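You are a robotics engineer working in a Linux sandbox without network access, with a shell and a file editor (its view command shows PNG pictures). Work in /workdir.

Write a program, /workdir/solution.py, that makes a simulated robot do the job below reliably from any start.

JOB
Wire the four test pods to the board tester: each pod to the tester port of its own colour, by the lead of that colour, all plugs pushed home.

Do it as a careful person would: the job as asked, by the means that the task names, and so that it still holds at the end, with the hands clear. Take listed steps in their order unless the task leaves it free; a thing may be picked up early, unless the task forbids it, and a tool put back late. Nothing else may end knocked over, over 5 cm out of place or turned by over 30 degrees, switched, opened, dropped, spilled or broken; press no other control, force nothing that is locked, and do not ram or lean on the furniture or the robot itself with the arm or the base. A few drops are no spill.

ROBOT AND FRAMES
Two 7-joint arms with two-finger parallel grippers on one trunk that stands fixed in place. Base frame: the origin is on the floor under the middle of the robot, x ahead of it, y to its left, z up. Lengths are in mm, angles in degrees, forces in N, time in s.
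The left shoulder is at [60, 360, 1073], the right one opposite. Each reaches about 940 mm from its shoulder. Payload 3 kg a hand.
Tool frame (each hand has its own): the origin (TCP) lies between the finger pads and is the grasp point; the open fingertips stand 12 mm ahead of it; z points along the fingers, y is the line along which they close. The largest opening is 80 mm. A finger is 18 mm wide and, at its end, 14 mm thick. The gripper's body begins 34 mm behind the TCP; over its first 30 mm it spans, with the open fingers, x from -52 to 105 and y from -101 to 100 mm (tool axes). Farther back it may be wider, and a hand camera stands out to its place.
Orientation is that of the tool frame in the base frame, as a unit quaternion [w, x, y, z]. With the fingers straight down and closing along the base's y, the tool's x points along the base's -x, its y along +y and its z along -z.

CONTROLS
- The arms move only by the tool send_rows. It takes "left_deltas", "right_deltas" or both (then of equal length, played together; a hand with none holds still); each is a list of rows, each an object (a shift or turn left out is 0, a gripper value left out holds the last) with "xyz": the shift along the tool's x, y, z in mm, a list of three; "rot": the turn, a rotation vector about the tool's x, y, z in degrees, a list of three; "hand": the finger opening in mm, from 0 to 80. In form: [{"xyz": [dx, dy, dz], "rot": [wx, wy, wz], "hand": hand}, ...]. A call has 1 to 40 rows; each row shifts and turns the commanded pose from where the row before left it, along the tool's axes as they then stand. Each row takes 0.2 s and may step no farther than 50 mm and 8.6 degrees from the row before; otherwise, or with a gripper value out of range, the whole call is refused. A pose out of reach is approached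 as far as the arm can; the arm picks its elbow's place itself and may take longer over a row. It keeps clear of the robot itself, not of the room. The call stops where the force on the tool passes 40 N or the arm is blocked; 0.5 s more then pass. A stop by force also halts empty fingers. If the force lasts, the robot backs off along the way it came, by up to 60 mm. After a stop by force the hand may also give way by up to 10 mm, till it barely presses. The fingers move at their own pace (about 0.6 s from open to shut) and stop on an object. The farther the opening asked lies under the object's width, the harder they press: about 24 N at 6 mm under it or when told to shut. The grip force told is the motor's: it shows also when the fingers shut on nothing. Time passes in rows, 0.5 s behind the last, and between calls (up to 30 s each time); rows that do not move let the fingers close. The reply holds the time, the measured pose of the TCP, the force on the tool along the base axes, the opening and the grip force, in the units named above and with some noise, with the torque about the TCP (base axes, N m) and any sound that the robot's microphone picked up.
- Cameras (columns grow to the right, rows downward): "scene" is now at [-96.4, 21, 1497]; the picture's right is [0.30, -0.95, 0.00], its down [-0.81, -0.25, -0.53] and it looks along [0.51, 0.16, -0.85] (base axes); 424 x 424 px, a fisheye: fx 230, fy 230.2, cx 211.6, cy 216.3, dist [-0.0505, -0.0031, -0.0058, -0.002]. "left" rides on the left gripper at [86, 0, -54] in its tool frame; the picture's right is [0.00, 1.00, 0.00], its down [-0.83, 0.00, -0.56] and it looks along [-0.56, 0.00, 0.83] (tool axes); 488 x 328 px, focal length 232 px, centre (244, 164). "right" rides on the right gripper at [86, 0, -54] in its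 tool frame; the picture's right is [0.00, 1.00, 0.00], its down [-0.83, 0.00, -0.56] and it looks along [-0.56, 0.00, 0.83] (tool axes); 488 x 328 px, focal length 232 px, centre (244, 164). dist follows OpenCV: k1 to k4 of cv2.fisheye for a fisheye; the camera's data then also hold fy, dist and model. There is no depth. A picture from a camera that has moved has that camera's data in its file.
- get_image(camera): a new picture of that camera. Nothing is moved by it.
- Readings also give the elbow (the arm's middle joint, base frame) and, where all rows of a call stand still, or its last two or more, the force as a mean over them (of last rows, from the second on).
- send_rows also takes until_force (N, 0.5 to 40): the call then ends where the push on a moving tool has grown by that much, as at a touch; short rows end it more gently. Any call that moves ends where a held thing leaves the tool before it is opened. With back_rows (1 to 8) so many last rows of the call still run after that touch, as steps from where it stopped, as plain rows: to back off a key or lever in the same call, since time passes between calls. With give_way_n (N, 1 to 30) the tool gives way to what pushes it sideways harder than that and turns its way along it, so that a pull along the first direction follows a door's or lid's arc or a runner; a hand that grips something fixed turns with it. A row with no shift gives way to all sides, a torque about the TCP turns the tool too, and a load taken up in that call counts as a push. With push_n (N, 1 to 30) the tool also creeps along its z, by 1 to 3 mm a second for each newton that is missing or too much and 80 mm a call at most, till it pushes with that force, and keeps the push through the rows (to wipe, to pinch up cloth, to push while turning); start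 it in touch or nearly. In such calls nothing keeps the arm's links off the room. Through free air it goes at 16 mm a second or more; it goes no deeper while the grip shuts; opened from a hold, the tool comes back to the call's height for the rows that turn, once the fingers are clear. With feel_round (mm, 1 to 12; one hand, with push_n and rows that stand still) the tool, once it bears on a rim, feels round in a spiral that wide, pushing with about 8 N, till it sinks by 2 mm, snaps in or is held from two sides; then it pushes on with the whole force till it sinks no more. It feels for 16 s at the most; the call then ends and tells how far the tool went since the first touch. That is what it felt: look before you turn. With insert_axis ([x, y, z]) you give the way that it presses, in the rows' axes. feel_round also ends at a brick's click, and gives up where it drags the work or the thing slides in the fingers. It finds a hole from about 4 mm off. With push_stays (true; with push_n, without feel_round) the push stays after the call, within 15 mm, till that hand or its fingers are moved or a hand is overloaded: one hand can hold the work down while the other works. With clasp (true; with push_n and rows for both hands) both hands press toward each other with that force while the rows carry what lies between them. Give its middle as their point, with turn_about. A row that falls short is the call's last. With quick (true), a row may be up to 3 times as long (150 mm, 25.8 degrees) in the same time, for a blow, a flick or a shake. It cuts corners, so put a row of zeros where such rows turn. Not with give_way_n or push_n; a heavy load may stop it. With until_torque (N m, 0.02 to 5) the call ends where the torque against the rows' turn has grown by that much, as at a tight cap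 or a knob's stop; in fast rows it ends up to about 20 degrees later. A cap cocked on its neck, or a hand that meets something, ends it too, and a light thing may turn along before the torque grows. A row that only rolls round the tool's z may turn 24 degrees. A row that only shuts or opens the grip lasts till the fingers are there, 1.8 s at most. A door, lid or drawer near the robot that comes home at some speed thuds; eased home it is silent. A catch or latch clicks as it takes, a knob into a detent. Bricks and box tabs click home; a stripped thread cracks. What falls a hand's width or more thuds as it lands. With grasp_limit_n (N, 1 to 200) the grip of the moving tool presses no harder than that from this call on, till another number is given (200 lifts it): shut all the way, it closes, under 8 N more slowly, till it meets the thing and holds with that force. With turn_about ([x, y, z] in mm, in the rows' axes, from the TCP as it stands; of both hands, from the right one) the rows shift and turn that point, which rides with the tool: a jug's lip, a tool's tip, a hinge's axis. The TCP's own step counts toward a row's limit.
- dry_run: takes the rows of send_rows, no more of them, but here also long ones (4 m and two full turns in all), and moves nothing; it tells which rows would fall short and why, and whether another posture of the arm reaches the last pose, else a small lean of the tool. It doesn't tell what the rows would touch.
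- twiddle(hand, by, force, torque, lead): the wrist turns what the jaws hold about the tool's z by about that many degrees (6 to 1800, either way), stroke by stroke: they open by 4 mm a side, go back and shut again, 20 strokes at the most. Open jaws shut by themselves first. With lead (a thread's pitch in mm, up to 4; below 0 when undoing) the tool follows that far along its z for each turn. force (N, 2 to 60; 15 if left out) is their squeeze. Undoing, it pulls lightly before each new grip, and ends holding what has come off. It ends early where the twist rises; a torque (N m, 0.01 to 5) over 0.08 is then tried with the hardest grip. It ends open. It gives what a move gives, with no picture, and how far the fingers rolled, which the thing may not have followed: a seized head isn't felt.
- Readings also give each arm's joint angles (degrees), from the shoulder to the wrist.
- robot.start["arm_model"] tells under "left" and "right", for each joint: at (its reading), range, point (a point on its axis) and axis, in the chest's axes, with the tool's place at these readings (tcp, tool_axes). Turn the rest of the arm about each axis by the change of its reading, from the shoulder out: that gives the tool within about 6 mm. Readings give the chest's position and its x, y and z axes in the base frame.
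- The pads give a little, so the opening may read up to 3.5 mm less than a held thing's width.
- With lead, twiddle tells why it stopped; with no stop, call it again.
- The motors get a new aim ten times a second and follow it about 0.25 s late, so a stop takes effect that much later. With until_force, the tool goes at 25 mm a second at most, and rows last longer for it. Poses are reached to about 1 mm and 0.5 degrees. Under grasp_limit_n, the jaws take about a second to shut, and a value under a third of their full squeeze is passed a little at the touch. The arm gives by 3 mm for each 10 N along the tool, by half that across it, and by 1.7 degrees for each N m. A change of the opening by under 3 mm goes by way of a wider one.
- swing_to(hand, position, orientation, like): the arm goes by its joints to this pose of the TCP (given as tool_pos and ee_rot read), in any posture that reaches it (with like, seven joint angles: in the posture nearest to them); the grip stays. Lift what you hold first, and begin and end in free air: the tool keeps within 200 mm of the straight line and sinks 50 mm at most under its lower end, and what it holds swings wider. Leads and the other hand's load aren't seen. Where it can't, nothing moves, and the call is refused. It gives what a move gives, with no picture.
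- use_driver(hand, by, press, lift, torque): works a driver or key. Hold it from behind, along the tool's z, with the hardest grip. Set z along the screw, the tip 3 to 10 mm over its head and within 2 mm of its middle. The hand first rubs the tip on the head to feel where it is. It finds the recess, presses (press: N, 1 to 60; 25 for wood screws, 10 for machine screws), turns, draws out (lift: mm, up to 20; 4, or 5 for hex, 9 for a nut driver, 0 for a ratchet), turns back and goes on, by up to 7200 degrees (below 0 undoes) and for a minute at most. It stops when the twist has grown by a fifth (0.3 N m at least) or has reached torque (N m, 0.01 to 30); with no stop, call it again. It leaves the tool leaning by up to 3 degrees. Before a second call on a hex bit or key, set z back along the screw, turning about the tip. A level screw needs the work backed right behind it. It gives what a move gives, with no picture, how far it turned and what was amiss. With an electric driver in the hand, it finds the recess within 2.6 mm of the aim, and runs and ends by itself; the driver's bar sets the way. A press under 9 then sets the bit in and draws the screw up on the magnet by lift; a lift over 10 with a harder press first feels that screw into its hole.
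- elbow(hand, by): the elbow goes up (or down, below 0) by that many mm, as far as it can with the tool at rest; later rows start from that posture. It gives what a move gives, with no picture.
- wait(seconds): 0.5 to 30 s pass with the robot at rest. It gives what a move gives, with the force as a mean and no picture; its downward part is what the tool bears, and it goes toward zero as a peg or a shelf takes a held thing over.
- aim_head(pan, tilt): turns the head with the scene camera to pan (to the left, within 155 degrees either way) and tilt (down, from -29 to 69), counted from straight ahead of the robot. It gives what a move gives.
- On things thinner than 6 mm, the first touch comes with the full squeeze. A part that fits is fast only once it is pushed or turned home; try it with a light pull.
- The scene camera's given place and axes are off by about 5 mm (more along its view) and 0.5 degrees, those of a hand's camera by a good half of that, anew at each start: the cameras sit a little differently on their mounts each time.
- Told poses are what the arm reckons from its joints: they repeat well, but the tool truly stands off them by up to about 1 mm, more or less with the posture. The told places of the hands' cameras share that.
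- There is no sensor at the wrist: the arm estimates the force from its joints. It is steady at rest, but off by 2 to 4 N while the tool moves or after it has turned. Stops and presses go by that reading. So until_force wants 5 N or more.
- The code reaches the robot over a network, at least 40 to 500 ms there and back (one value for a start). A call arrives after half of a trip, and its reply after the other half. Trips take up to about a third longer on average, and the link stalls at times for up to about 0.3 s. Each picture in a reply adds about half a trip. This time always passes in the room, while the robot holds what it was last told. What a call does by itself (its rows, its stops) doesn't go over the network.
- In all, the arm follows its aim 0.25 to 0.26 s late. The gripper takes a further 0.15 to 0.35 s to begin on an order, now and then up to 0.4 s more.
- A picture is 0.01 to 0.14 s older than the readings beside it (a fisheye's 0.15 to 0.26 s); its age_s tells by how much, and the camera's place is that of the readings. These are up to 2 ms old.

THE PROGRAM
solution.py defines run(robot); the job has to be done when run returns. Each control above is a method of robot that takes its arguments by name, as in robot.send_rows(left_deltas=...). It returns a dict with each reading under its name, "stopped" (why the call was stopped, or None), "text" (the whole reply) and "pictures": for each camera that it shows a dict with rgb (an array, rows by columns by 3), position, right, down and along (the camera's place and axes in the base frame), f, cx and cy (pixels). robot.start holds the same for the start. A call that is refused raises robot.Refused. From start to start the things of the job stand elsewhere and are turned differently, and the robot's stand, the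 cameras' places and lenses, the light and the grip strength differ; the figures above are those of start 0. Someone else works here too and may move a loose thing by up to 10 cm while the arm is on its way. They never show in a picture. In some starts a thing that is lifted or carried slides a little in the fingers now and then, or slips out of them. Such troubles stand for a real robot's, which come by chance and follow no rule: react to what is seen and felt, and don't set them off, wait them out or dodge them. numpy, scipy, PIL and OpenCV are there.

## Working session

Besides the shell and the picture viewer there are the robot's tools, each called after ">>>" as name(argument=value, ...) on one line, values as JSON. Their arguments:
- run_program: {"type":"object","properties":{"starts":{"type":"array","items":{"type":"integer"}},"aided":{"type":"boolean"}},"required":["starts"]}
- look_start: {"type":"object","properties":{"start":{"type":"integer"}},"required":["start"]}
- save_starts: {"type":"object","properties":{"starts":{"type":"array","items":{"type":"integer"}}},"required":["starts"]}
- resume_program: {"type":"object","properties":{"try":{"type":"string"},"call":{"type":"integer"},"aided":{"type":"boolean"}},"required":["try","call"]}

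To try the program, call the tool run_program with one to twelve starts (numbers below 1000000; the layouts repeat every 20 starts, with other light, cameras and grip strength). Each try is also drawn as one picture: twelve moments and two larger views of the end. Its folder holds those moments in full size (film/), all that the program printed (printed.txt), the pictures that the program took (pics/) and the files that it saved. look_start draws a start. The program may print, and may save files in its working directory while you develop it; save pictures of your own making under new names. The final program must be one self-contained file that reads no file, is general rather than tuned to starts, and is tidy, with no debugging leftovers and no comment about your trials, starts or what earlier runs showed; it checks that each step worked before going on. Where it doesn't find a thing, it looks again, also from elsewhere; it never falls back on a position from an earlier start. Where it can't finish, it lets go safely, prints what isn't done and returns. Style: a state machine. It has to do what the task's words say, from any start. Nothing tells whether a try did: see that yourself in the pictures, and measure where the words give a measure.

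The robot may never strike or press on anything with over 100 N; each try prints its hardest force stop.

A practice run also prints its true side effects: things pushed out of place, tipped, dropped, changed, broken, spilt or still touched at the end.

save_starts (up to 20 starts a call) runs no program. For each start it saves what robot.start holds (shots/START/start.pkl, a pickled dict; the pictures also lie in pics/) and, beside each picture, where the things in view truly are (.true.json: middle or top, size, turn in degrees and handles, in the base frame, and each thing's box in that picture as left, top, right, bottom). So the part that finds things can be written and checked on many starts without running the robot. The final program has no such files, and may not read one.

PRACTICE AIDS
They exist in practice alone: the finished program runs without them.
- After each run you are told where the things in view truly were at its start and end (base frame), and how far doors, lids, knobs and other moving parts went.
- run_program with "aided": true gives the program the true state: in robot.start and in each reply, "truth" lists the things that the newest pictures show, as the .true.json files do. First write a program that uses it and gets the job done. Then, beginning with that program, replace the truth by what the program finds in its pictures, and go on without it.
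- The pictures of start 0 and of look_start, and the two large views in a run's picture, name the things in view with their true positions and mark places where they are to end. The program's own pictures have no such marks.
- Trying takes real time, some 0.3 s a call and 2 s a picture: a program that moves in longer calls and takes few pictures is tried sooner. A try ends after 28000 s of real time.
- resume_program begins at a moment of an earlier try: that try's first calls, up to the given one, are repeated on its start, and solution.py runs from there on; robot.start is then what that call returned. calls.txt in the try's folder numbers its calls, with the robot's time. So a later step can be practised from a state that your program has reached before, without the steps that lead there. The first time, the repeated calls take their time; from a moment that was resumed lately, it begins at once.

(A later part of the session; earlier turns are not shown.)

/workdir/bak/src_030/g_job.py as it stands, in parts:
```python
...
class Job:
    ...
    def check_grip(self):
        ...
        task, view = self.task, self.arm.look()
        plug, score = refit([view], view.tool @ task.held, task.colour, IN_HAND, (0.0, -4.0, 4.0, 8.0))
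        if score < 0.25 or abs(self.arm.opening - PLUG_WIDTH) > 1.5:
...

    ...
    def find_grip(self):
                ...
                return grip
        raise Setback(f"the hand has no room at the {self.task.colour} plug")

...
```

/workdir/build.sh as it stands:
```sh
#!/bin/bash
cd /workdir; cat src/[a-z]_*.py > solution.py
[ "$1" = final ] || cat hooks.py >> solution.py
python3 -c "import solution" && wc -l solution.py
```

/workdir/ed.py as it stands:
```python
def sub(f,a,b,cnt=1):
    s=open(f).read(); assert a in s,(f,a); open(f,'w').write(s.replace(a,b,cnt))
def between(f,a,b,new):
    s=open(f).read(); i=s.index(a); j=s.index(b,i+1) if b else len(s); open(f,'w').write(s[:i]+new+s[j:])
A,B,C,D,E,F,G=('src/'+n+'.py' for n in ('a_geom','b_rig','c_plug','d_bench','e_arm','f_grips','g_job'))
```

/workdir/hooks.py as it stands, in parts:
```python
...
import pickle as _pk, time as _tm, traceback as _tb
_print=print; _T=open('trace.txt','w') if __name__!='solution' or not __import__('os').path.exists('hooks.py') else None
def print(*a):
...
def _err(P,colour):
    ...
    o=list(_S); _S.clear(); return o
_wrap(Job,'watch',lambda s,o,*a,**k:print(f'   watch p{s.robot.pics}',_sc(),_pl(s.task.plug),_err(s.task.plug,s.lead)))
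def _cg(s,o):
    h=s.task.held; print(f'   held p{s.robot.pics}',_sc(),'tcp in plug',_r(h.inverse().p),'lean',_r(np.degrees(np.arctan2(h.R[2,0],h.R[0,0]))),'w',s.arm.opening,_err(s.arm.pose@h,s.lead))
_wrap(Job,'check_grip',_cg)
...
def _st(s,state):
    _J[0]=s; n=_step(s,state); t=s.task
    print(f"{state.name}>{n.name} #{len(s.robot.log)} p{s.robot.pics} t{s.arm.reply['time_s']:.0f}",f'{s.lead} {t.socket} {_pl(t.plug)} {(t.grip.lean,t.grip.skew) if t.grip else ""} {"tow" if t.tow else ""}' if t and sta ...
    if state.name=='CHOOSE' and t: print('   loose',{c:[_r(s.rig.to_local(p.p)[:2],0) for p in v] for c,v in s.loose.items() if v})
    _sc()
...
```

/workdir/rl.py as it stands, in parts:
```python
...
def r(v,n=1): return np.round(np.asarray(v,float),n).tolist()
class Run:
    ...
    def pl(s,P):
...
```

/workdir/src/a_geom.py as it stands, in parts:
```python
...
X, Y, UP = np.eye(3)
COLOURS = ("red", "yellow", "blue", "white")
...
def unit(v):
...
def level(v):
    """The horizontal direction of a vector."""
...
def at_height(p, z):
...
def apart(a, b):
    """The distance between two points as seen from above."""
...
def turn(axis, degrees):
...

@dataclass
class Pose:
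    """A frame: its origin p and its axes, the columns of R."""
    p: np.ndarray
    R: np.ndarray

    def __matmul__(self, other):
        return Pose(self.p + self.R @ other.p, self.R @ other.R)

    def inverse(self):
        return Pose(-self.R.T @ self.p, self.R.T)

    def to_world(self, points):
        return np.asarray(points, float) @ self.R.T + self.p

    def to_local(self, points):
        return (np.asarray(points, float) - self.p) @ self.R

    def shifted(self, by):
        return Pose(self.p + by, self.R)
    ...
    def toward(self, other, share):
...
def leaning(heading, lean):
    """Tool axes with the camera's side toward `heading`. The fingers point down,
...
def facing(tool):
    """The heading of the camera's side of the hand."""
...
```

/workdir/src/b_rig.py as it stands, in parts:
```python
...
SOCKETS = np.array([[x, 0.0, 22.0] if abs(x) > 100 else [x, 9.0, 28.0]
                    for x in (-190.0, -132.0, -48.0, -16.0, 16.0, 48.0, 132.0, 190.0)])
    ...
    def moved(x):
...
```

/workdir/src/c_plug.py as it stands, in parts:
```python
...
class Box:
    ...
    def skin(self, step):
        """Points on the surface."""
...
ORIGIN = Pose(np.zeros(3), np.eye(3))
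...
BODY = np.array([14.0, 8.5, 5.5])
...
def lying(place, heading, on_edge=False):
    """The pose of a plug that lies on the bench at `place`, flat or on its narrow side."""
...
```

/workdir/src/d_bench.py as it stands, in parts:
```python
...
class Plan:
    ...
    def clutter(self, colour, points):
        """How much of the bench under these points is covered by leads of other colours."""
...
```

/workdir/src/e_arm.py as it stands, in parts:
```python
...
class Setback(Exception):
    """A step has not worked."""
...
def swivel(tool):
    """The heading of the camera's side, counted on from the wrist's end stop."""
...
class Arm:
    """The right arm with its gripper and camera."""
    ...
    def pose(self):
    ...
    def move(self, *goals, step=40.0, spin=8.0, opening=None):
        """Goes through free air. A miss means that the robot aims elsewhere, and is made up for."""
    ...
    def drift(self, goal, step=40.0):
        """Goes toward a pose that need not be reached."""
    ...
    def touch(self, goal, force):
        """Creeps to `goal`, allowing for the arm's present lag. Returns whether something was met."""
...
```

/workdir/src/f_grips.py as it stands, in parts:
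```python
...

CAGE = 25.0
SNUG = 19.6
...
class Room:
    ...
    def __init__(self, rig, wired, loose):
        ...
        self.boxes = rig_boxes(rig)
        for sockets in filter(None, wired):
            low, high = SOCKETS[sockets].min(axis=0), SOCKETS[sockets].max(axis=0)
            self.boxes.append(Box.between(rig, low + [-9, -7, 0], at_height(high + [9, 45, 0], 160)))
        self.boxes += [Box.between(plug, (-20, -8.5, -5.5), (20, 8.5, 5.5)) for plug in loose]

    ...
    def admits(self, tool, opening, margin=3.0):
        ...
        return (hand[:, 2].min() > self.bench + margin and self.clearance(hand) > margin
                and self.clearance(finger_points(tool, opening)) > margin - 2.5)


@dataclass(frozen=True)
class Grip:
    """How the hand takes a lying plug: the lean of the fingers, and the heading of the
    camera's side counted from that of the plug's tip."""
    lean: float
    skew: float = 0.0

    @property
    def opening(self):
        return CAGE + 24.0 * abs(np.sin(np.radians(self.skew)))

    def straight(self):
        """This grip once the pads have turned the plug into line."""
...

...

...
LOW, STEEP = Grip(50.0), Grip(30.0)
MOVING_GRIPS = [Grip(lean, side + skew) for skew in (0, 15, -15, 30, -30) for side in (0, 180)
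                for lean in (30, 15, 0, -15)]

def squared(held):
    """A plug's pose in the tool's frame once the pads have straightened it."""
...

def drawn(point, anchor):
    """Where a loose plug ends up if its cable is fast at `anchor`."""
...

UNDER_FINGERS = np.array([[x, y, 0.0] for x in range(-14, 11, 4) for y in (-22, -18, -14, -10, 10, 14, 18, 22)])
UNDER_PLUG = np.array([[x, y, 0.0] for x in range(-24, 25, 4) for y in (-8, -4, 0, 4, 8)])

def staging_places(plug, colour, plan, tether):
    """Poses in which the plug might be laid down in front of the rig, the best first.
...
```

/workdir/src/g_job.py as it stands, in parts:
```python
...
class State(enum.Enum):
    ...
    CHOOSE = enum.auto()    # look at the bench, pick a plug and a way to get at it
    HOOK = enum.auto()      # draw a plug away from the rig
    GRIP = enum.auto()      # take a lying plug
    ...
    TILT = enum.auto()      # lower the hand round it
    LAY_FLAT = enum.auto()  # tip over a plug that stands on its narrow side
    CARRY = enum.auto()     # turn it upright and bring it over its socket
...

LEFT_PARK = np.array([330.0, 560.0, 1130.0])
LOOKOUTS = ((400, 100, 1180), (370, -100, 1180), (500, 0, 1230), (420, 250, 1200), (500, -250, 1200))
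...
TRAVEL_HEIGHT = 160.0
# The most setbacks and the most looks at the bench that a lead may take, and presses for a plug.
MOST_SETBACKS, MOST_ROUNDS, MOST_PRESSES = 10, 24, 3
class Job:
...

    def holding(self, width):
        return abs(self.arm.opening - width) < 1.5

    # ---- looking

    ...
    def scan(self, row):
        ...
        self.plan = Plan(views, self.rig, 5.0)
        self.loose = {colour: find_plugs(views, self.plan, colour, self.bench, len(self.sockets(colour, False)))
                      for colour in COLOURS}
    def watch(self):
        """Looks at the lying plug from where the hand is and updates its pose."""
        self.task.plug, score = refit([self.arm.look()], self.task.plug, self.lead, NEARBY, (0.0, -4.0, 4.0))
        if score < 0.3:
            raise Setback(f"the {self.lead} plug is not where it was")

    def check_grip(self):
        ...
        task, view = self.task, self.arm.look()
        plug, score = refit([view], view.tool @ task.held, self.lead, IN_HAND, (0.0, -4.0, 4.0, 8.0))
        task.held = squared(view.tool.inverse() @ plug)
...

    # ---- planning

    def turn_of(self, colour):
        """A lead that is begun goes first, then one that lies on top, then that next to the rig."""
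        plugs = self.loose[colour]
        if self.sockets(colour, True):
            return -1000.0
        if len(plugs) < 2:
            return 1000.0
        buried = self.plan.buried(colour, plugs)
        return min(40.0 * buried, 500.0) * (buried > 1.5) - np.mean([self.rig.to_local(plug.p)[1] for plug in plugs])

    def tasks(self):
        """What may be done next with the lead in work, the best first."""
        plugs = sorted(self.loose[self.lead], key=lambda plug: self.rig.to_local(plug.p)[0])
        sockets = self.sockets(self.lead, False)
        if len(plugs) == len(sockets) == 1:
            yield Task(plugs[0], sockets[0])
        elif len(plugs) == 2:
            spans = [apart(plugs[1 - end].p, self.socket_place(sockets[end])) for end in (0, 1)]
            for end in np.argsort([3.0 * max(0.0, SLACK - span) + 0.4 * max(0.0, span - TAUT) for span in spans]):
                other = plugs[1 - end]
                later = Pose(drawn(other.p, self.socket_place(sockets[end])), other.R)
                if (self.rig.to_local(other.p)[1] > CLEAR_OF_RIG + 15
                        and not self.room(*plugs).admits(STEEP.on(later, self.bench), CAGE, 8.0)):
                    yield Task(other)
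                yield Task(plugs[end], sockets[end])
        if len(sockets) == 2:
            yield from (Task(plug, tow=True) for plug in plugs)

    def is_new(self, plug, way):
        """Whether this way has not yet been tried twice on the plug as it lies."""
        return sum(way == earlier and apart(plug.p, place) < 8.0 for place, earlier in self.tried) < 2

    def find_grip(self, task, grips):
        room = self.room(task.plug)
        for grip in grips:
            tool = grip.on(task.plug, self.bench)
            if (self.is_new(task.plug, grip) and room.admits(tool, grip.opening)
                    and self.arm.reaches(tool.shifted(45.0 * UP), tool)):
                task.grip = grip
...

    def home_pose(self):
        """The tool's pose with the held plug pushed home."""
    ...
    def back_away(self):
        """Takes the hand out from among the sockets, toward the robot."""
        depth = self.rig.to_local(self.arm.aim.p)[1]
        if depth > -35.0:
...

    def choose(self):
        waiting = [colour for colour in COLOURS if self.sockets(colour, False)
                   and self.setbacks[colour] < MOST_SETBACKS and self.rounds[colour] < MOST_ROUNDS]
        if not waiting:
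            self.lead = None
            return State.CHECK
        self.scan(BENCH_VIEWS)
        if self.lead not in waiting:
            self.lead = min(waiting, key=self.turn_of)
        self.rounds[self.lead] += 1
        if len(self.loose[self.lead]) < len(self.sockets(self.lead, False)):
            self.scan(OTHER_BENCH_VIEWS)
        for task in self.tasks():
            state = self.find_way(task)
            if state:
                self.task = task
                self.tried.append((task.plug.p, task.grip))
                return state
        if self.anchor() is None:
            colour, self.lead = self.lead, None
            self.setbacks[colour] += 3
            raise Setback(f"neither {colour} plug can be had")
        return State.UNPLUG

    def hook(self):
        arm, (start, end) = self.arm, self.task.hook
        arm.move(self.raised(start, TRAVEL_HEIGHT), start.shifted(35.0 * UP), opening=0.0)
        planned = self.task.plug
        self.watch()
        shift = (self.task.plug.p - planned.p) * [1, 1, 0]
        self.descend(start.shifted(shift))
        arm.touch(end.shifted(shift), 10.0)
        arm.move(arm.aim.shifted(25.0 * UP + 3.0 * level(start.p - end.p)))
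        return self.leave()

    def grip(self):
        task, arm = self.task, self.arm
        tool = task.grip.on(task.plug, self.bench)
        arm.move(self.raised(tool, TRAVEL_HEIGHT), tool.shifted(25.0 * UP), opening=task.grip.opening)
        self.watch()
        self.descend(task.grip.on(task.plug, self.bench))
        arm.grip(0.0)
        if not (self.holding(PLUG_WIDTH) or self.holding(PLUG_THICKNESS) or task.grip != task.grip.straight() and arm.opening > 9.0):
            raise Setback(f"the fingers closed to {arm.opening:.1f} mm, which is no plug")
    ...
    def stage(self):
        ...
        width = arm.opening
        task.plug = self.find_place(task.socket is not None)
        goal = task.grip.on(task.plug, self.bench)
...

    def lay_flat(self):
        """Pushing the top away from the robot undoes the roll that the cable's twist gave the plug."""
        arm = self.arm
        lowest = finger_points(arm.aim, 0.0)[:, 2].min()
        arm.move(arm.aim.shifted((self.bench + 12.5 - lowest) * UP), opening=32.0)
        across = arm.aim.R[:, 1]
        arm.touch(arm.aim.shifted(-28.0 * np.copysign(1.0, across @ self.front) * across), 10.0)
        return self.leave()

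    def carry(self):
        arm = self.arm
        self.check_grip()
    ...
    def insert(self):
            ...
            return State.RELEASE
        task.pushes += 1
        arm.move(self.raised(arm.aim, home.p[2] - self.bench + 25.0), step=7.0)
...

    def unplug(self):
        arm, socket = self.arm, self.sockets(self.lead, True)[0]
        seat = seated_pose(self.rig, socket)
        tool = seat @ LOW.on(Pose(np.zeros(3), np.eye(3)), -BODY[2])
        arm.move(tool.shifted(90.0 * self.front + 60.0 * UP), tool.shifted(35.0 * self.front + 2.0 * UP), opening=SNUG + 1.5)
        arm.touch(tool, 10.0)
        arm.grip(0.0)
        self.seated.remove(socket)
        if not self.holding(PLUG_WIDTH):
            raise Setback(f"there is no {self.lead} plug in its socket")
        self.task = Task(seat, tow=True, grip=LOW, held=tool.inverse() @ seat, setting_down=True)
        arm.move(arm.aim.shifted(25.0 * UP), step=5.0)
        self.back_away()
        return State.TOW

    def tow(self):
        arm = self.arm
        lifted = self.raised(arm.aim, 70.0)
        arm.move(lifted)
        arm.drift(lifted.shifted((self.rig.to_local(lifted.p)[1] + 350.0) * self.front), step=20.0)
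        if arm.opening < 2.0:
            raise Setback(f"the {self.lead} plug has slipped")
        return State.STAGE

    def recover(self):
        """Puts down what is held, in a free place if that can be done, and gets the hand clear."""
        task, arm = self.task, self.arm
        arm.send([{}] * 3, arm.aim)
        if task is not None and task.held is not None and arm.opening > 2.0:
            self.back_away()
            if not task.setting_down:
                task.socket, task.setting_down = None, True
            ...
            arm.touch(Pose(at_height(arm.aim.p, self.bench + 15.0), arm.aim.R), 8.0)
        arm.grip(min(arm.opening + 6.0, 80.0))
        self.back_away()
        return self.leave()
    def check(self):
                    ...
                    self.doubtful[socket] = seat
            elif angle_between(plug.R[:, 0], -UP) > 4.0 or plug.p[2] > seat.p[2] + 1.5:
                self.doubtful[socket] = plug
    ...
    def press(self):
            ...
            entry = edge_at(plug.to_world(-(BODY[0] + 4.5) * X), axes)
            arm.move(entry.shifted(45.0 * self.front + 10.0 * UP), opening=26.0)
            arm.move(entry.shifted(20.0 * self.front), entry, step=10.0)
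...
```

```bash
cd /workdir
python3 - <<'E'
from ed import *
between(F,'CAGE = 25.0','HAND = ','''CAGE, NARROW, SNUG = 25.0, 21.5, 19.6
PLUG_WIDTH, PLUG_THICKNESS = 16.1, 10.2
SEATED_AXES = np.stack([-UP, X, -Y], axis=1)
# A loose plug lies well between SLACK and TAUT from the socket of its other end: much nearer,
# the cable's twist turns it over. LEAD is a lead's length between the middles of its plugs.
SLACK, TAUT, LEAD = 215.0, 268.0, 341.0
CLEAR_OF_RIG = -120.0

''')
between(F,'        for sockets in filter(None, wired):','        self.boxes += [Box.between(plug','''        for places in (SOCKETS[sockets] for sockets in wired if sockets):
            self.boxes += [Box.between(rig, place - [9, 7, 0], place + [9, 7, 50]) for place in places]
            self.boxes.append(Box.between(rig, (places[:, 0].min() - 4, 10, 0), (places[:, 0].max() + 4, 55, 150)))
''')
sub(F,'''                and self.clearance(finger_points(tool, opening)) > margin - 2.5)
''','''                and self.clearance(finger_points(tool, opening)) > margin - 2.5)

    def frees(self, plug, margin=3.0):
        """Whether the hand can take a plug here without much ado."""
        return any(self.admits(grip.on(plug, self.bench), grip.opening, margin) for grip in PLAIN_GRIPS)
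''')
between(F,'''    skew: float = 0.0

    @property''','    def straight(self):','''    skew: float = 0.0
    opening: float = field(default=CAGE, compare=False)

''')
between(F,'MOVING_GRIPS = ','def squared','''PLAIN_GRIPS = [Grip(lean, skew, opening) for opening in (CAGE, NARROW) for skew in (0, 180) for lean in (30, 15, 0, -15)]
ALL_GRIPS = PLAIN_GRIPS + [Grip(lean, side + skew, CAGE + 0.4 * abs(skew)) for skew in (15, -15, 30, -30)
                           for side in (0, 180) for lean in (30, 15, 0, -15)]


''')
between(F,'def drawn(','UNDER_FINGERS','''def drawn(point, end, length):
    """Where a loose plug ends up once the other end of its cable is at `end`."""
    return point if apart(point, end) < length else at_height(end + length * level(point - end), point[2])


def pushes(plug, rig):
    """Ways for the shut fingers to push a lying plug, from behind toward the robot or from its
    tip along its length: the tool's pose at the start, and how far the plug is to go."""
    front, axis = -rig.R[:, 1], level(plug.R[:, 0])
    side = np.cross(UP, axis) * np.copysign(1.0, np.cross(UP, axis) @ front)
    place = at_height(plug.p, rig.p[2])
    for length in (25.0, 40.0, 55.0, 70.0, 85.0):
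        for share, lean in itertools.product((0.0, 0.5), (-10.0, -25.0, -32.0)) if side @ front > 0.6 else ():
            heading = level(side + share * (front - side))
            behind = 13.0 + 14.0 * np.linalg.norm(heading - side)
            yield edge_at(place - behind * side + 5.5 * UP, leaning(heading, lean)), length * side
        for lean in (0.0, -12.0) if 30.0 < length < 60.0 else ():
            yield edge_at(place + 41.0 * axis + 8.0 * side + 2.5 * UP, leaning(side, lean)), -length * axis


''')
between(F,'def staging_places',None,'''def staging_places(plug, colour, plan, tether, depth):
    """Poses in which the plug might be laid down no nearer to the rig than `depth`, the best first.
    `tether` is a point for the lead's other end, with the least and the greatest distance from it."""
    rig, options = plan.rig, []
    spots = [rig.to_local(plug.p) * [1, 1, 0]] + [[x, y, 0] for x in range(-220, 301, 12) for y in range(-184, -50, 8)]
    spots = np.array([spot for spot in spots if -190 < spot[1] <= depth])
    places, end, least, most = rig.to_world(spots), *tether
    spans = np.linalg.norm((places - end)[:, :2], axis=1)
    costs = (np.linalg.norm((places - plug.p)[:, :2], axis=1) + 1.5 * np.maximum(0.0, -165.0 - spots[:, 1])
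             + 5.0 * np.maximum(0.0, least - spans) + 30.0 * np.maximum(0.0, spans - most))
    for swing in range(-120, 121, 15):
        heading = turn(UP, swing) @ level(plug.R[:, 0])
        if heading @ rig.R[:, 1] < 0.35:
            bends = np.degrees(np.arccos(np.clip((places - end) @ heading / (spans + 1e-9), -1.0, 1.0)))
            extra = (0.8 + abs(swing) / 100) * abs(swing) + 5.0 * np.maximum(0.0, bends - 25.0)
            options += [(cost, place, heading) for cost, place, span in zip(costs + extra, places, spans) if span < most + 12.0]
    options.sort(key=lambda option: option[0])
    options = [(cost, lying(place, heading)) for cost, place, heading in options[:1000]]
    options.sort(key=lambda option: option[0] + 600.0 * plan.clutter(colour, option[1].to_world(UNDER_FINGERS))
                 + 500.0 * plan.clutter(colour, option[1].to_world(UNDER_PLUG)))
    return [place for _, place in options]
''')
sub(G,'    HOOK = enum.auto()      # draw a plug away from the rig','    PUSH = enum.auto()      # push a plug to where it can be taken')
sub(G,'# tip over a plug','# roll over a plug')
between(G,'@dataclass\nclass Task','LEFT_PARK','''@dataclass
class Task:
    """The plug in work. Without a socket it is only to be moved."""
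    colour: str
    plug: Pose
    tether: tuple           # where the other end is or will be, with the least and greatest distance
    socket: int = None
    wired: set = None       # the sockets that will be filled when it is next taken
    depth: float = CLEAR_OF_RIG
    tow: bool = False
    grip: Grip = None
    push: tuple = None
    held: Pose = None
    aside: float = 0.0
    misses: int = 0
    setting_down: bool = False


''')
between(G,'# The most setbacks','    # ---- looking','''# The most setbacks, tasks and preparing moves that a lead may take, and presses for a plug.
MOST_SETBACKS, MOST_TASKS, MOST_MOVES, MOST_PRESSES = 10, 16, 3, 3


class Job:
    def __init__(self, robot):
        self.robot, self.arm = robot, Arm(robot)
        self.rig = self.colours = self.plan = self.task = self.lead = None
        self.order, self.tried = [], []
        self.seated, self.loose, self.strays, self.doubtful = set(), {}, {}, {}
        self.setbacks, self.tasks_begun, self.moves, self.presses = Counter(), Counter(), Counter(), Counter()

    def step(self, state):
        try:
            return getattr(self, state.name.lower())()
        except (Setback, self.robot.Refused) as setback:
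            print(f"{state.name.lower()}: {setback}")
            self.setbacks[self.lead] += 1
            if state is State.FINISH:
                return State.DONE
            return State.RECOVER if self.colours and self.setbacks[self.lead] < 2 * MOST_SETBACKS else State.FINISH

    # ---- what is known

    @property
    def bench(self):
        return self.rig.p[2]

    @property
    def front(self):
        return -self.rig.R[:, 1]

    def depth_of(self, point):
        return self.rig.to_local(point)[1]

    def socket_place(self, socket):
        return self.rig.to_world(SOCKETS[socket])

    def sockets(self, colour):
        return [socket for socket, name in enumerate(self.colours) if name == colour]

    def empty_sockets(self, colour):
        return [socket for socket in self.sockets(colour) if socket not in self.seated]

    def anchor(self, colour):
        """A socket that the lead is already plugged into, or None."""
        return min(self.seated.intersection(self.sockets(colour)), default=None)

    def room(self, colour, wired=None):
        """The room for work on a lead, now or once the sockets `wired` are filled."""
        filled = [sorted((wired or self.seated).intersection(self.sockets(name))) for name in COLOURS]
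        return Room(self.rig, filled, [plug for name, plugs in self.loose.items() if name != colour for plug in plugs])

    def holding(self, width):
        return abs(self.arm.opening - width) < 1.5

''')
sub(G,'len(self.sockets(colour, False)))','len(self.empty_sockets(colour)))')
between(G,'    # ---- planning','    def home_pose','''    # ---- planning

    def turn_of(self, colour):
        """Leads that lie on top go first, then those next to the rig."""
        plugs = self.loose[colour]
        if len(plugs) < 2:
            return np.inf
        buried = self.plan.buried(colour, plugs)
        return min(40.0 * buried, 500.0) * (buried > 1.5) - np.mean([self.depth_of(plug.p) for plug in plugs])

    def pairings(self, colour):
        """For a loose lead: the plug that goes first, its socket and the other plug.
        That pairing leads which drags the other plug less."""
        left, right = sorted(self.loose[colour], key=lambda plug: self.rig.to_local(plug.p)[0])
        pairings = zip((left, right), self.sockets(colour), (right, left))
        return sorted(pairings, key=lambda pairing: apart(pairing[2].p, self.socket_place(pairing[1])))

    def preparations(self, leads):
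        """Moves to make before the first of these leads is wired, so that no plug
        is left too near to the socket of its other end, or out of the hand's reach."""
        wired = set(self.seated)
        for turn_number, colour in enumerate(leads):
            if len(self.loose[colour]) == 2 and self.moves[colour] < MOST_MOVES:
                first, socket, second = self.pairings(colour)[0]
                seat, then = self.socket_place(socket), wired | {socket}
                cramped = turn_number < 2 and apart(second.p, seat) < SLACK - 20.0
                if cramped or not self.room(colour if turn_number == 0 else None, then, colour).frees(second, 4.0):
                    yield Task(colour, second, (seat, SLACK, TAUT + 10.0), wired=then, depth=-55.0)
                if turn_number > 0 and not self.room(None, wired, colour).frees(first, 4.0):
                    yield Task(colour, first, (second.p, LEAD - 60.0, LEAD), wired=set(wired), depth=-55.0)
            if turn_number == 0:
                wired.update(self.sockets(colour))

    def tasks(self, leads):
        """What may be done next for the first of these leads, the best first."""
        colour = leads[0]
        plugs, sockets, anchor = self.loose[colour], self.empty_sockets(colour), self.anchor(colour)
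        if len(plugs) == 2:
            yield from self.preparations(leads)
            for first, socket, second in self.pairings(colour):
                yield Task(colour, first, (second.p, LEAD - 70.0, LEAD), socket)
        elif plugs and anchor is not None:
            yield Task(colour, plugs[0], (self.socket_place(anchor), SLACK, TAUT), sockets[0])
        elif plugs and colour not in self.strays:
            socket = sockets[int(plugs[0].R[:, 0] @ self.rig.R[:, 0] > 0)]
            yield Task(colour, plugs[0], (plugs[0].to_world(-LEAD * X), LEAD - 70.0, LEAD), socket)
        elif plugs:
            yield Task(colour, plugs[0], (self.strays[colour], LEAD - 70.0, LEAD), tow=True)

    def is_new(self, plug, way):
        """Whether this way has not yet been tried twice on the plug as it lies."""
        return sum(way == earlier and apart(plug.p, place) < 8.0 for place, earlier in self.tried) < 2

    def find_grip(self, task):
        room, grips = self.room(task.colour), ALL_GRIPS
        if task.socket is not None and not on_edge(task.plug):
            grips = [STEEP, Grip(STEEP.lean, opening=NARROW)] + grips
            if self.anchor(task.colour) is None and self.plan.clutter(task.colour, task.plug.to_world(UNDER_FINGERS)) < 0.02:
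                grips.insert(0, LOW)
        for grip in grips:
            tool = grip.on(task.plug, self.bench)
            if (self.is_new(task.plug, grip) and room.admits(tool, grip.opening)
                    and self.arm.reaches(tool.shifted(45.0 * UP), tool)):
                return grip
        return None

    def find_push(self, task, careful):
        """A push that frees the plug; if `careful`, one that leaves the other plugs alone."""
        room, plug = self.room(task.colour if careful else None), task.plug
        for start, way in pushes(plug, self.rig) if self.is_new(plug, None) else ():
            place = drawn(plug.p + way, task.tether[0], task.tether[2] + 10.0)
            end, goal = start.shifted(place - plug.p + 4.5 * unit(way)), Pose(place, plug.R)
            path = [Box(plug.toward(goal, share), BODY).skin(6.0) for share in (0.25, 0.5, 0.75, 1.0)]
            if (self.depth_of(place) > -175.0 and self.room(task.colour).admits(start, 0.0) and room.admits(end, 0.0, 0.0)
                    and room.clearance(np.concatenate(path)) > -1.0 and room.frees(goal, 4.5)
                    and self.arm.reaches(start.shifted(45.0 * UP), start, end)):
                return start, end
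        return None

    def find_place(self):
        """A place where the held plug can be put down and has room for its next grip."""
        task, aim = self.task, self.arm.aim
        here = lying(at_height(aim.p, self.bench), turn(UP, task.grip.skew) @ facing(aim))
        room, later = self.room(task.colour), self.room(task.colour, task.wired)
        for place in staging_places(here, task.colour, self.plan, task.tether, task.depth):
            goal, sprung = task.grip.on(place, self.bench), place.shifted(-12.0 * self.front)
            if abs(swivel(goal) - swivel(aim)) > 130.0 or room.clearance(Box(place, BODY).skin(6.0)) < 8.0:
                continue
            then = [LOW.on(place, self.bench)] if task.socket is not None else [STEEP.on(p, self.bench) for p in (place, sprung)]
            path = [] if task.setting_down else [aim.toward(goal, share).shifted(22.0 * UP) for share in (0.2, 0.4, 0.7)]
            if (all(later.admits(tool, CAGE, 4.0) for tool in then) and room.admits(goal, CAGE)
                    and all(room.admits(tool, PLUG_WIDTH, 0.0) for tool in path)
                    and self.arm.reaches(goal.shifted(22.0 * UP), goal, then[0])):
                return place
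        raise Setback(f"there is no free place for the {task.colour} plug")

''')
# rooms: who counts as an obstacle
between(G,'    def room(self, colour, wired=None):','    def holding','''    def room(self, beside, wired=None):
        """The room among the loose leads but those of the colours `beside`, now or once the sockets `wired` are filled."""
        filled = [sorted((wired or self.seated).intersection(self.sockets(colour))) for colour in COLOURS]
        return Room(self.rig, filled, [plug for colour, plugs in self.loose.items() if colour not in beside for plug in plugs])

''')
s=open(G).read()
s=s.replace('self.room(colour if turn_number == 0 else None, then, colour)','self.room(gone, then)').replace('self.room(None, wired, colour)','self.room(gone, wired)')
s=s.replace("seat, then = self.socket_place(socket), wired | {socket}","seat, then, gone = self.socket_place(socket), wired | {socket}, leads[:turn_number + 1]")
s=s.replace('self.room(task.colour if careful else None)','self.room([task.colour] if careful else COLOURS)').replace('self.room(task.colour)','self.room([task.colour])').replace('self.room(task.colour, task.wired)','self.room([task.colour], task.wired)')
s=s.replace('self.lead, NEARBY','self.task.colour, NEARBY').replace('self.lead, IN_HAND','task.colour, IN_HAND').replace('{self.lead}','{self.task.colour}').replace('task.pushes','task.misses')
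s=s.replace('''depth = self.rig.to_local(self.arm.aim.p)[1]''','depth = self.depth_of(self.arm.aim.p)')
open(G,'w').write(s)
between(G,'    def choose(self):','    def grip(self):','''    def choose(self):
        waiting = [colour for colour in self.order or COLOURS if self.empty_sockets(colour)
                   and self.setbacks[colour] < MOST_SETBACKS and self.tasks_begun[colour] < MOST_TASKS]
        if not waiting:
            self.lead = None
            return State.CHECK
        self.scan(BENCH_VIEWS)
        if not self.order:
            self.order = waiting = sorted(COLOURS, key=self.turn_of)
        colour = self.lead = waiting[0]
        if len(self.loose[colour]) < len(self.empty_sockets(colour)):
            self.scan(OTHER_BENCH_VIEWS)
        if len(self.loose[colour]) == len(self.empty_sockets(colour)):
            self.strays.pop(colour, None)
        for careful in (True, False):
            for task in self.tasks(waiting):
                task.grip = self.find_grip(task) if careful else None
                if task.grip is None and (careful or task.wired is None):
                    task.push = self.find_push(task, careful)
                if task.grip or task.push:
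                    self.task = task
                    self.tried.append((task.plug.p, task.grip))
                    (self.tasks_begun if task.wired is None else self.moves)[task.colour] += 1
                    return State.GRIP if task.grip else State.PUSH
        for plug in self.loose[colour]:
            if self.depth_of(plug.p) > -60.0:
                self.strays[colour] = plug.p
        if colour in self.strays and self.anchor(colour) is not None:
            self.tasks_begun[colour] += 1
            return State.UNPLUG
        self.order = [other for other in self.order if other != colour] + [colour]
        self.setbacks[colour] += 2
        raise Setback(f"no {colour} plug can be had just now")

    def push(self):
        arm, (start, end), planned = self.arm, self.task.push, self.task.plug
        arm.move(self.raised(start, TRAVEL_HEIGHT), start.shifted(35.0 * UP), opening=0.0)
        self.watch()
        shift = (self.task.plug.p - planned.p) * [1, 1, 0]
        self.descend(start.shifted(shift))
        arm.touch(end.shifted(shift), 10.0)
        arm.move(arm.aim.shifted(25.0 * UP + 3.0 * level(start.p - end.p)))
        return self.leave()

''')
sub(G,'''        if not (self.holding(PLUG_WIDTH) or self.holding(PLUG_THICKNESS) or task.grip != task.grip.straight() and arm.opening > 9.0):''','''        if not PLUG_THICKNESS - 1.5 < arm.opening < task.grip.opening - 2.0:''')
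sub(G,'self.find_place(task.socket is not None)','self.find_place()')
between(G,'    def lay_flat(self):','    def carry(self):','''    def lay_flat(self):
        """Rolling it away from the robot, under the shut fingers, undoes what the cable's twist did."""
        arm = self.arm
        away = -arm.aim.R[:, 1] * np.copysign(1.0, arm.aim.R[:, 1] @ self.front)
        top = arm.aim.shifted((self.bench + 2 * BODY[1] - finger_points(arm.aim, 0.0)[:, 2].min()) * UP)
        arm.move(top.shifted(6.0 * UP))
        arm.grip(0.0)
        arm.move(top.shifted(-3.0 * UP), top.shifted(14.0 * away - UP), top.shifted(28.0 * away - 5.0 * UP), step=3.0)
        return self.leave()

''')
between(G,'    def unplug(self):','    def recover(self):','''    def unplug(self):
        arm, colour = self.arm, self.lead
        socket = self.anchor(colour)
        seat, grasp = seated_pose(self.rig, socket), LOW.on(ORIGIN, -BODY[2])
        tool = seat @ grasp
        arm.move(tool.shifted(90.0 * self.front + 60.0 * UP), tool.shifted(35.0 * self.front + 2.0 * UP), opening=NARROW)
        arm.touch(tool, 10.0)
        arm.grip(0.0)
        self.seated.remove(socket)
        if not self.holding(PLUG_WIDTH):
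            raise Setback(f"there is no {colour} plug in its socket")
        self.task = Task(colour, seat, (self.strays[colour], LEAD - 70.0, LEAD), tow=True,
                         grip=LOW, held=grasp.inverse(), setting_down=True)
        arm.move(arm.aim.shifted(25.0 * UP), step=5.0)
        self.back_away()
        return State.TOW

    def tow(self):
        """Draws the lead toward the robot until its stray end is off the rig."""
        task, arm = self.task, self.arm
        stray, lifted = task.tether[0], self.raised(arm.aim, 70.0)
        way = level(self.front + 0.6 * level(lifted.p - stray))
        arm.move(lifted)
        arm.drift(Pose(at_height(stray + (LEAD + 85.0) * way, lifted.p[2]), lifted.R), step=20.0)
        if arm.opening < 2.0:
            raise Setback(f"the {task.colour} plug has slipped")
        task.tether, task.setting_down = (drawn(stray, arm.aim.p, LEAD), *task.tether[1:]), True
        del self.strays[task.colour]
        return State.STAGE

''')
sub(G,'''        arm.grip(min(arm.opening + 6.0, 80.0))
''','''        elif task is not None and task.held is not None and self.depth_of(arm.aim.p) > -100.0:
            self.strays[task.colour] = arm.aim.p
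        arm.grip(min(arm.opening + 6.0, 80.0))
''')
sub(G,'''                self.seated.remove(socket)
            arm.move(over, opening=14.0)''','''                self.seated.remove(socket)
                self.strays[self.colours[socket]] = top.p
            arm.move(over, opening=14.0)''')
sub(G,'opening=26.0','opening=22.0')
sub(G,'-UP) > 4.0 or','-UP) > 5.0 or')
s=open('hooks.py').read().replace('_err(s.task.plug,s.lead)','_err(s.task.plug,s.task.colour)').replace('_err(s.arm.pose@h,s.lead)','_err(s.arm.pose@h,s.task.colour)').replace("f'{s.lead} {t.socket}","f'{t.colour} {t.socket}").replace('''{"tow" if t.tow else ""}''','''{"tow" if t.tow else ""}{"prep" if t.wired is not None else ""}''')
s+='MOST_SETBACKS,MOST_TASKS=5,8\n'
open('hooks.py','w').write(s)
E
./build.sh; cat > dry.py <<'E'
# offline: first decisions of CHOOSE on recorded scans
from rl import *
class Fake:
    Refused=KeyError
    def __init__(s,R): s.start=R.start; s.start['pictures']['right']['rgb']=np.zeros((328,488,3))
    def dry_run(s,**k): return {}
def job(R,p,seated=()):
    j=Job(Fake(R)); j.rig,j.colours=R.rig,R.names; j.seated=set(seated); j.views_from=lambda row:R.v[p-2:p+1]; j.arm.aim=R.v[p].tool
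    return j
if __name__=='__main__':
  for n in sys.argv[1:]:
    R=Run(n); p=int([l for l in open(R.d+'trace.txt') if l.startswith('SURVEY')][0].split()[2][1:])+3
    j=job(R,p); t0=time.time(); st=j.choose(); t=j.task
    print(n,j.order,st.name,t.colour,t.socket,R.pl(t.plug),t.grip,'prep' if t.wired is not None else '',f'{time.time()-t0:.1f}s')
    print('    preps',[(x.colour,r(R.rig.to_local(x.plug.p)[:2],0)) for x in j.preparations(j.order)])
    if t.grip:
        j.arm.aim=t.grip.on(t.plug,j.bench); t.grip=t.grip.straight(); t0=time.time(); print('    place',R.pl(j.find_place()),f'{time.time()-t0:.1f}s')
    else: print('    push',r((t.push[1].p-t.push[0].p)@R.rig.R))
E
python3 dry.py 034_start2 034_start4 034_start10 034_start13 018_start1 018_start3 018_start5 018_start7 019_start20 019_start26 019_start37
```

```text
1484 solution.py
034_start2 ['blue', 'yellow', 'red', 'white'] PUSH blue None [157.0, -65.8, 5.2] [88.0, -3.0, -1.0] None prep 2.9s
    preps [('blue', [157.0, -66.0])]
    push [-44.5, 1.8, 0.0]
034_start4 ['blue', 'yellow', 'red', 'white'] GRIP blue None [121.0, -61.8, 5.3] [91.0, -3.0, -0.0] Grip(lean=30, skew=0, opening=25.0) prep 2.4s
    preps [('blue', [121.0, -62.0]), ('yellow', [-61.0, -82.0])]
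    place [140.0, -112.0, 5.5] [76.0, 0.0, 0.0] 0.2s
034_start10 ['blue', 'red', 'white', 'yellow'] GRIP blue None [106.7, -74.1, 5.4] [96.0, -3.0, -0.0] Grip(lean=30, skew=0, opening=25.0) prep 2.4s
    preps [('blue', [107.0, -74.0]), ('red', [-137.0, -133.0]), ('yellow', [-75.0, -35.0])]
    place [164.0, -64.0, 5.5] [96.0, 0.0, 0.0] 0.1s
034_start13 ['blue', 'yellow', 'red', 'white'] GRIP blue None [138.2, -45.7, 4.9] [92.0, -3.0, 1.0] Grip(lean=15, skew=0, opening=25.0) prep 1.9s
    preps [('blue', [138.0, -46.0]), ('yellow', [-91.0, -71.0])]
    place [188.0, -88.0, 5.5] [92.0, 0.0, 0.0] 0.1s
018_start1 ['blue', 'yellow', 'red', 'white'] GRIP blue None [112.5, -57.2, 5.1] [95.0, -4.0, 2.0] Grip(lean=30, skew=0, opening=25.0) prep 3.1s
    preps [('blue', [112.0, -57.0]), ('yellow', [-94.0, -97.0])]
    place [188.0, -112.0, 5.5] [80.0, 0.0, 0.0] 0.2s
018_start3 ['red', 'white', 'blue', 'yellow'] PUSH red None [-90.2, -139.7, 5.3] [-93.0, 1.0, -0.0] None prep 2.5s
    preps [('red', [-90.0, -140.0])]
    push [44.4, -2.5, 0.0]
018_start5 ['red', 'white', 'blue', 'yellow'] GRIP red None [-136.8, -121.5, 5.2] [-91.0, -0.0, -3.0] Grip(lean=30, skew=0, opening=25.0) prep 3.2s
    preps [('red', [-137.0, -122.0]), ('blue', [-202.0, -61.0]), ('yellow', [-84.0, -75.0])]
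    place [-184.0, -136.0, 5.5] [-76.0, 0.0, 0.0] 0.2s
018_start7 ['yellow', 'white', 'red', 'blue'] GRIP red None [-61.7, -63.3, 6.6] [-113.0, -3.0, 11.0] Grip(lean=30, skew=0, opening=25.0) prep 3.2s
    preps [('red', [-62.0, -63.0])]
    place [-184.0, -184.0, 5.5] [-68.0, 0.0, 0.0] 0.5s
019_start20 ['yellow', 'red', 'white', 'blue'] GRIP yellow None [-81.0, -70.1, 5.7] [-87.0, -1.0, -2.0] Grip(lean=30, skew=0, opening=25.0) prep 3.7s
    preps [('yellow', [-81.0, -70.0])]
    place [-124.0, -128.0, 5.5] [-72.0, 0.0, 0.0] 0.2s
019_start26 ['blue', 'yellow', 'red', 'white'] GRIP blue None [107.6, -52.4, 5.5] [91.0, -3.0, 3.0] Grip(lean=30, skew=0, opening=25.0) prep 2.8s
    preps [('blue', [108.0, -52.0])]
    place [152.0, -64.0, 5.5] [91.0, 0.0, 0.0] 0.2s
019_start37 ['blue', 'yellow', 'red', 'white'] GRIP blue 2 [-191.7, -47.1, 5.3] [-90.0, 0.0, -2.0] Grip(lean=30.0, skew=0.0, opening=25.0)  3.8s
    preps []
    place [-184.0, -128.0, 5.5] [-90.0, 0.0, 0.0] 0.2s
```

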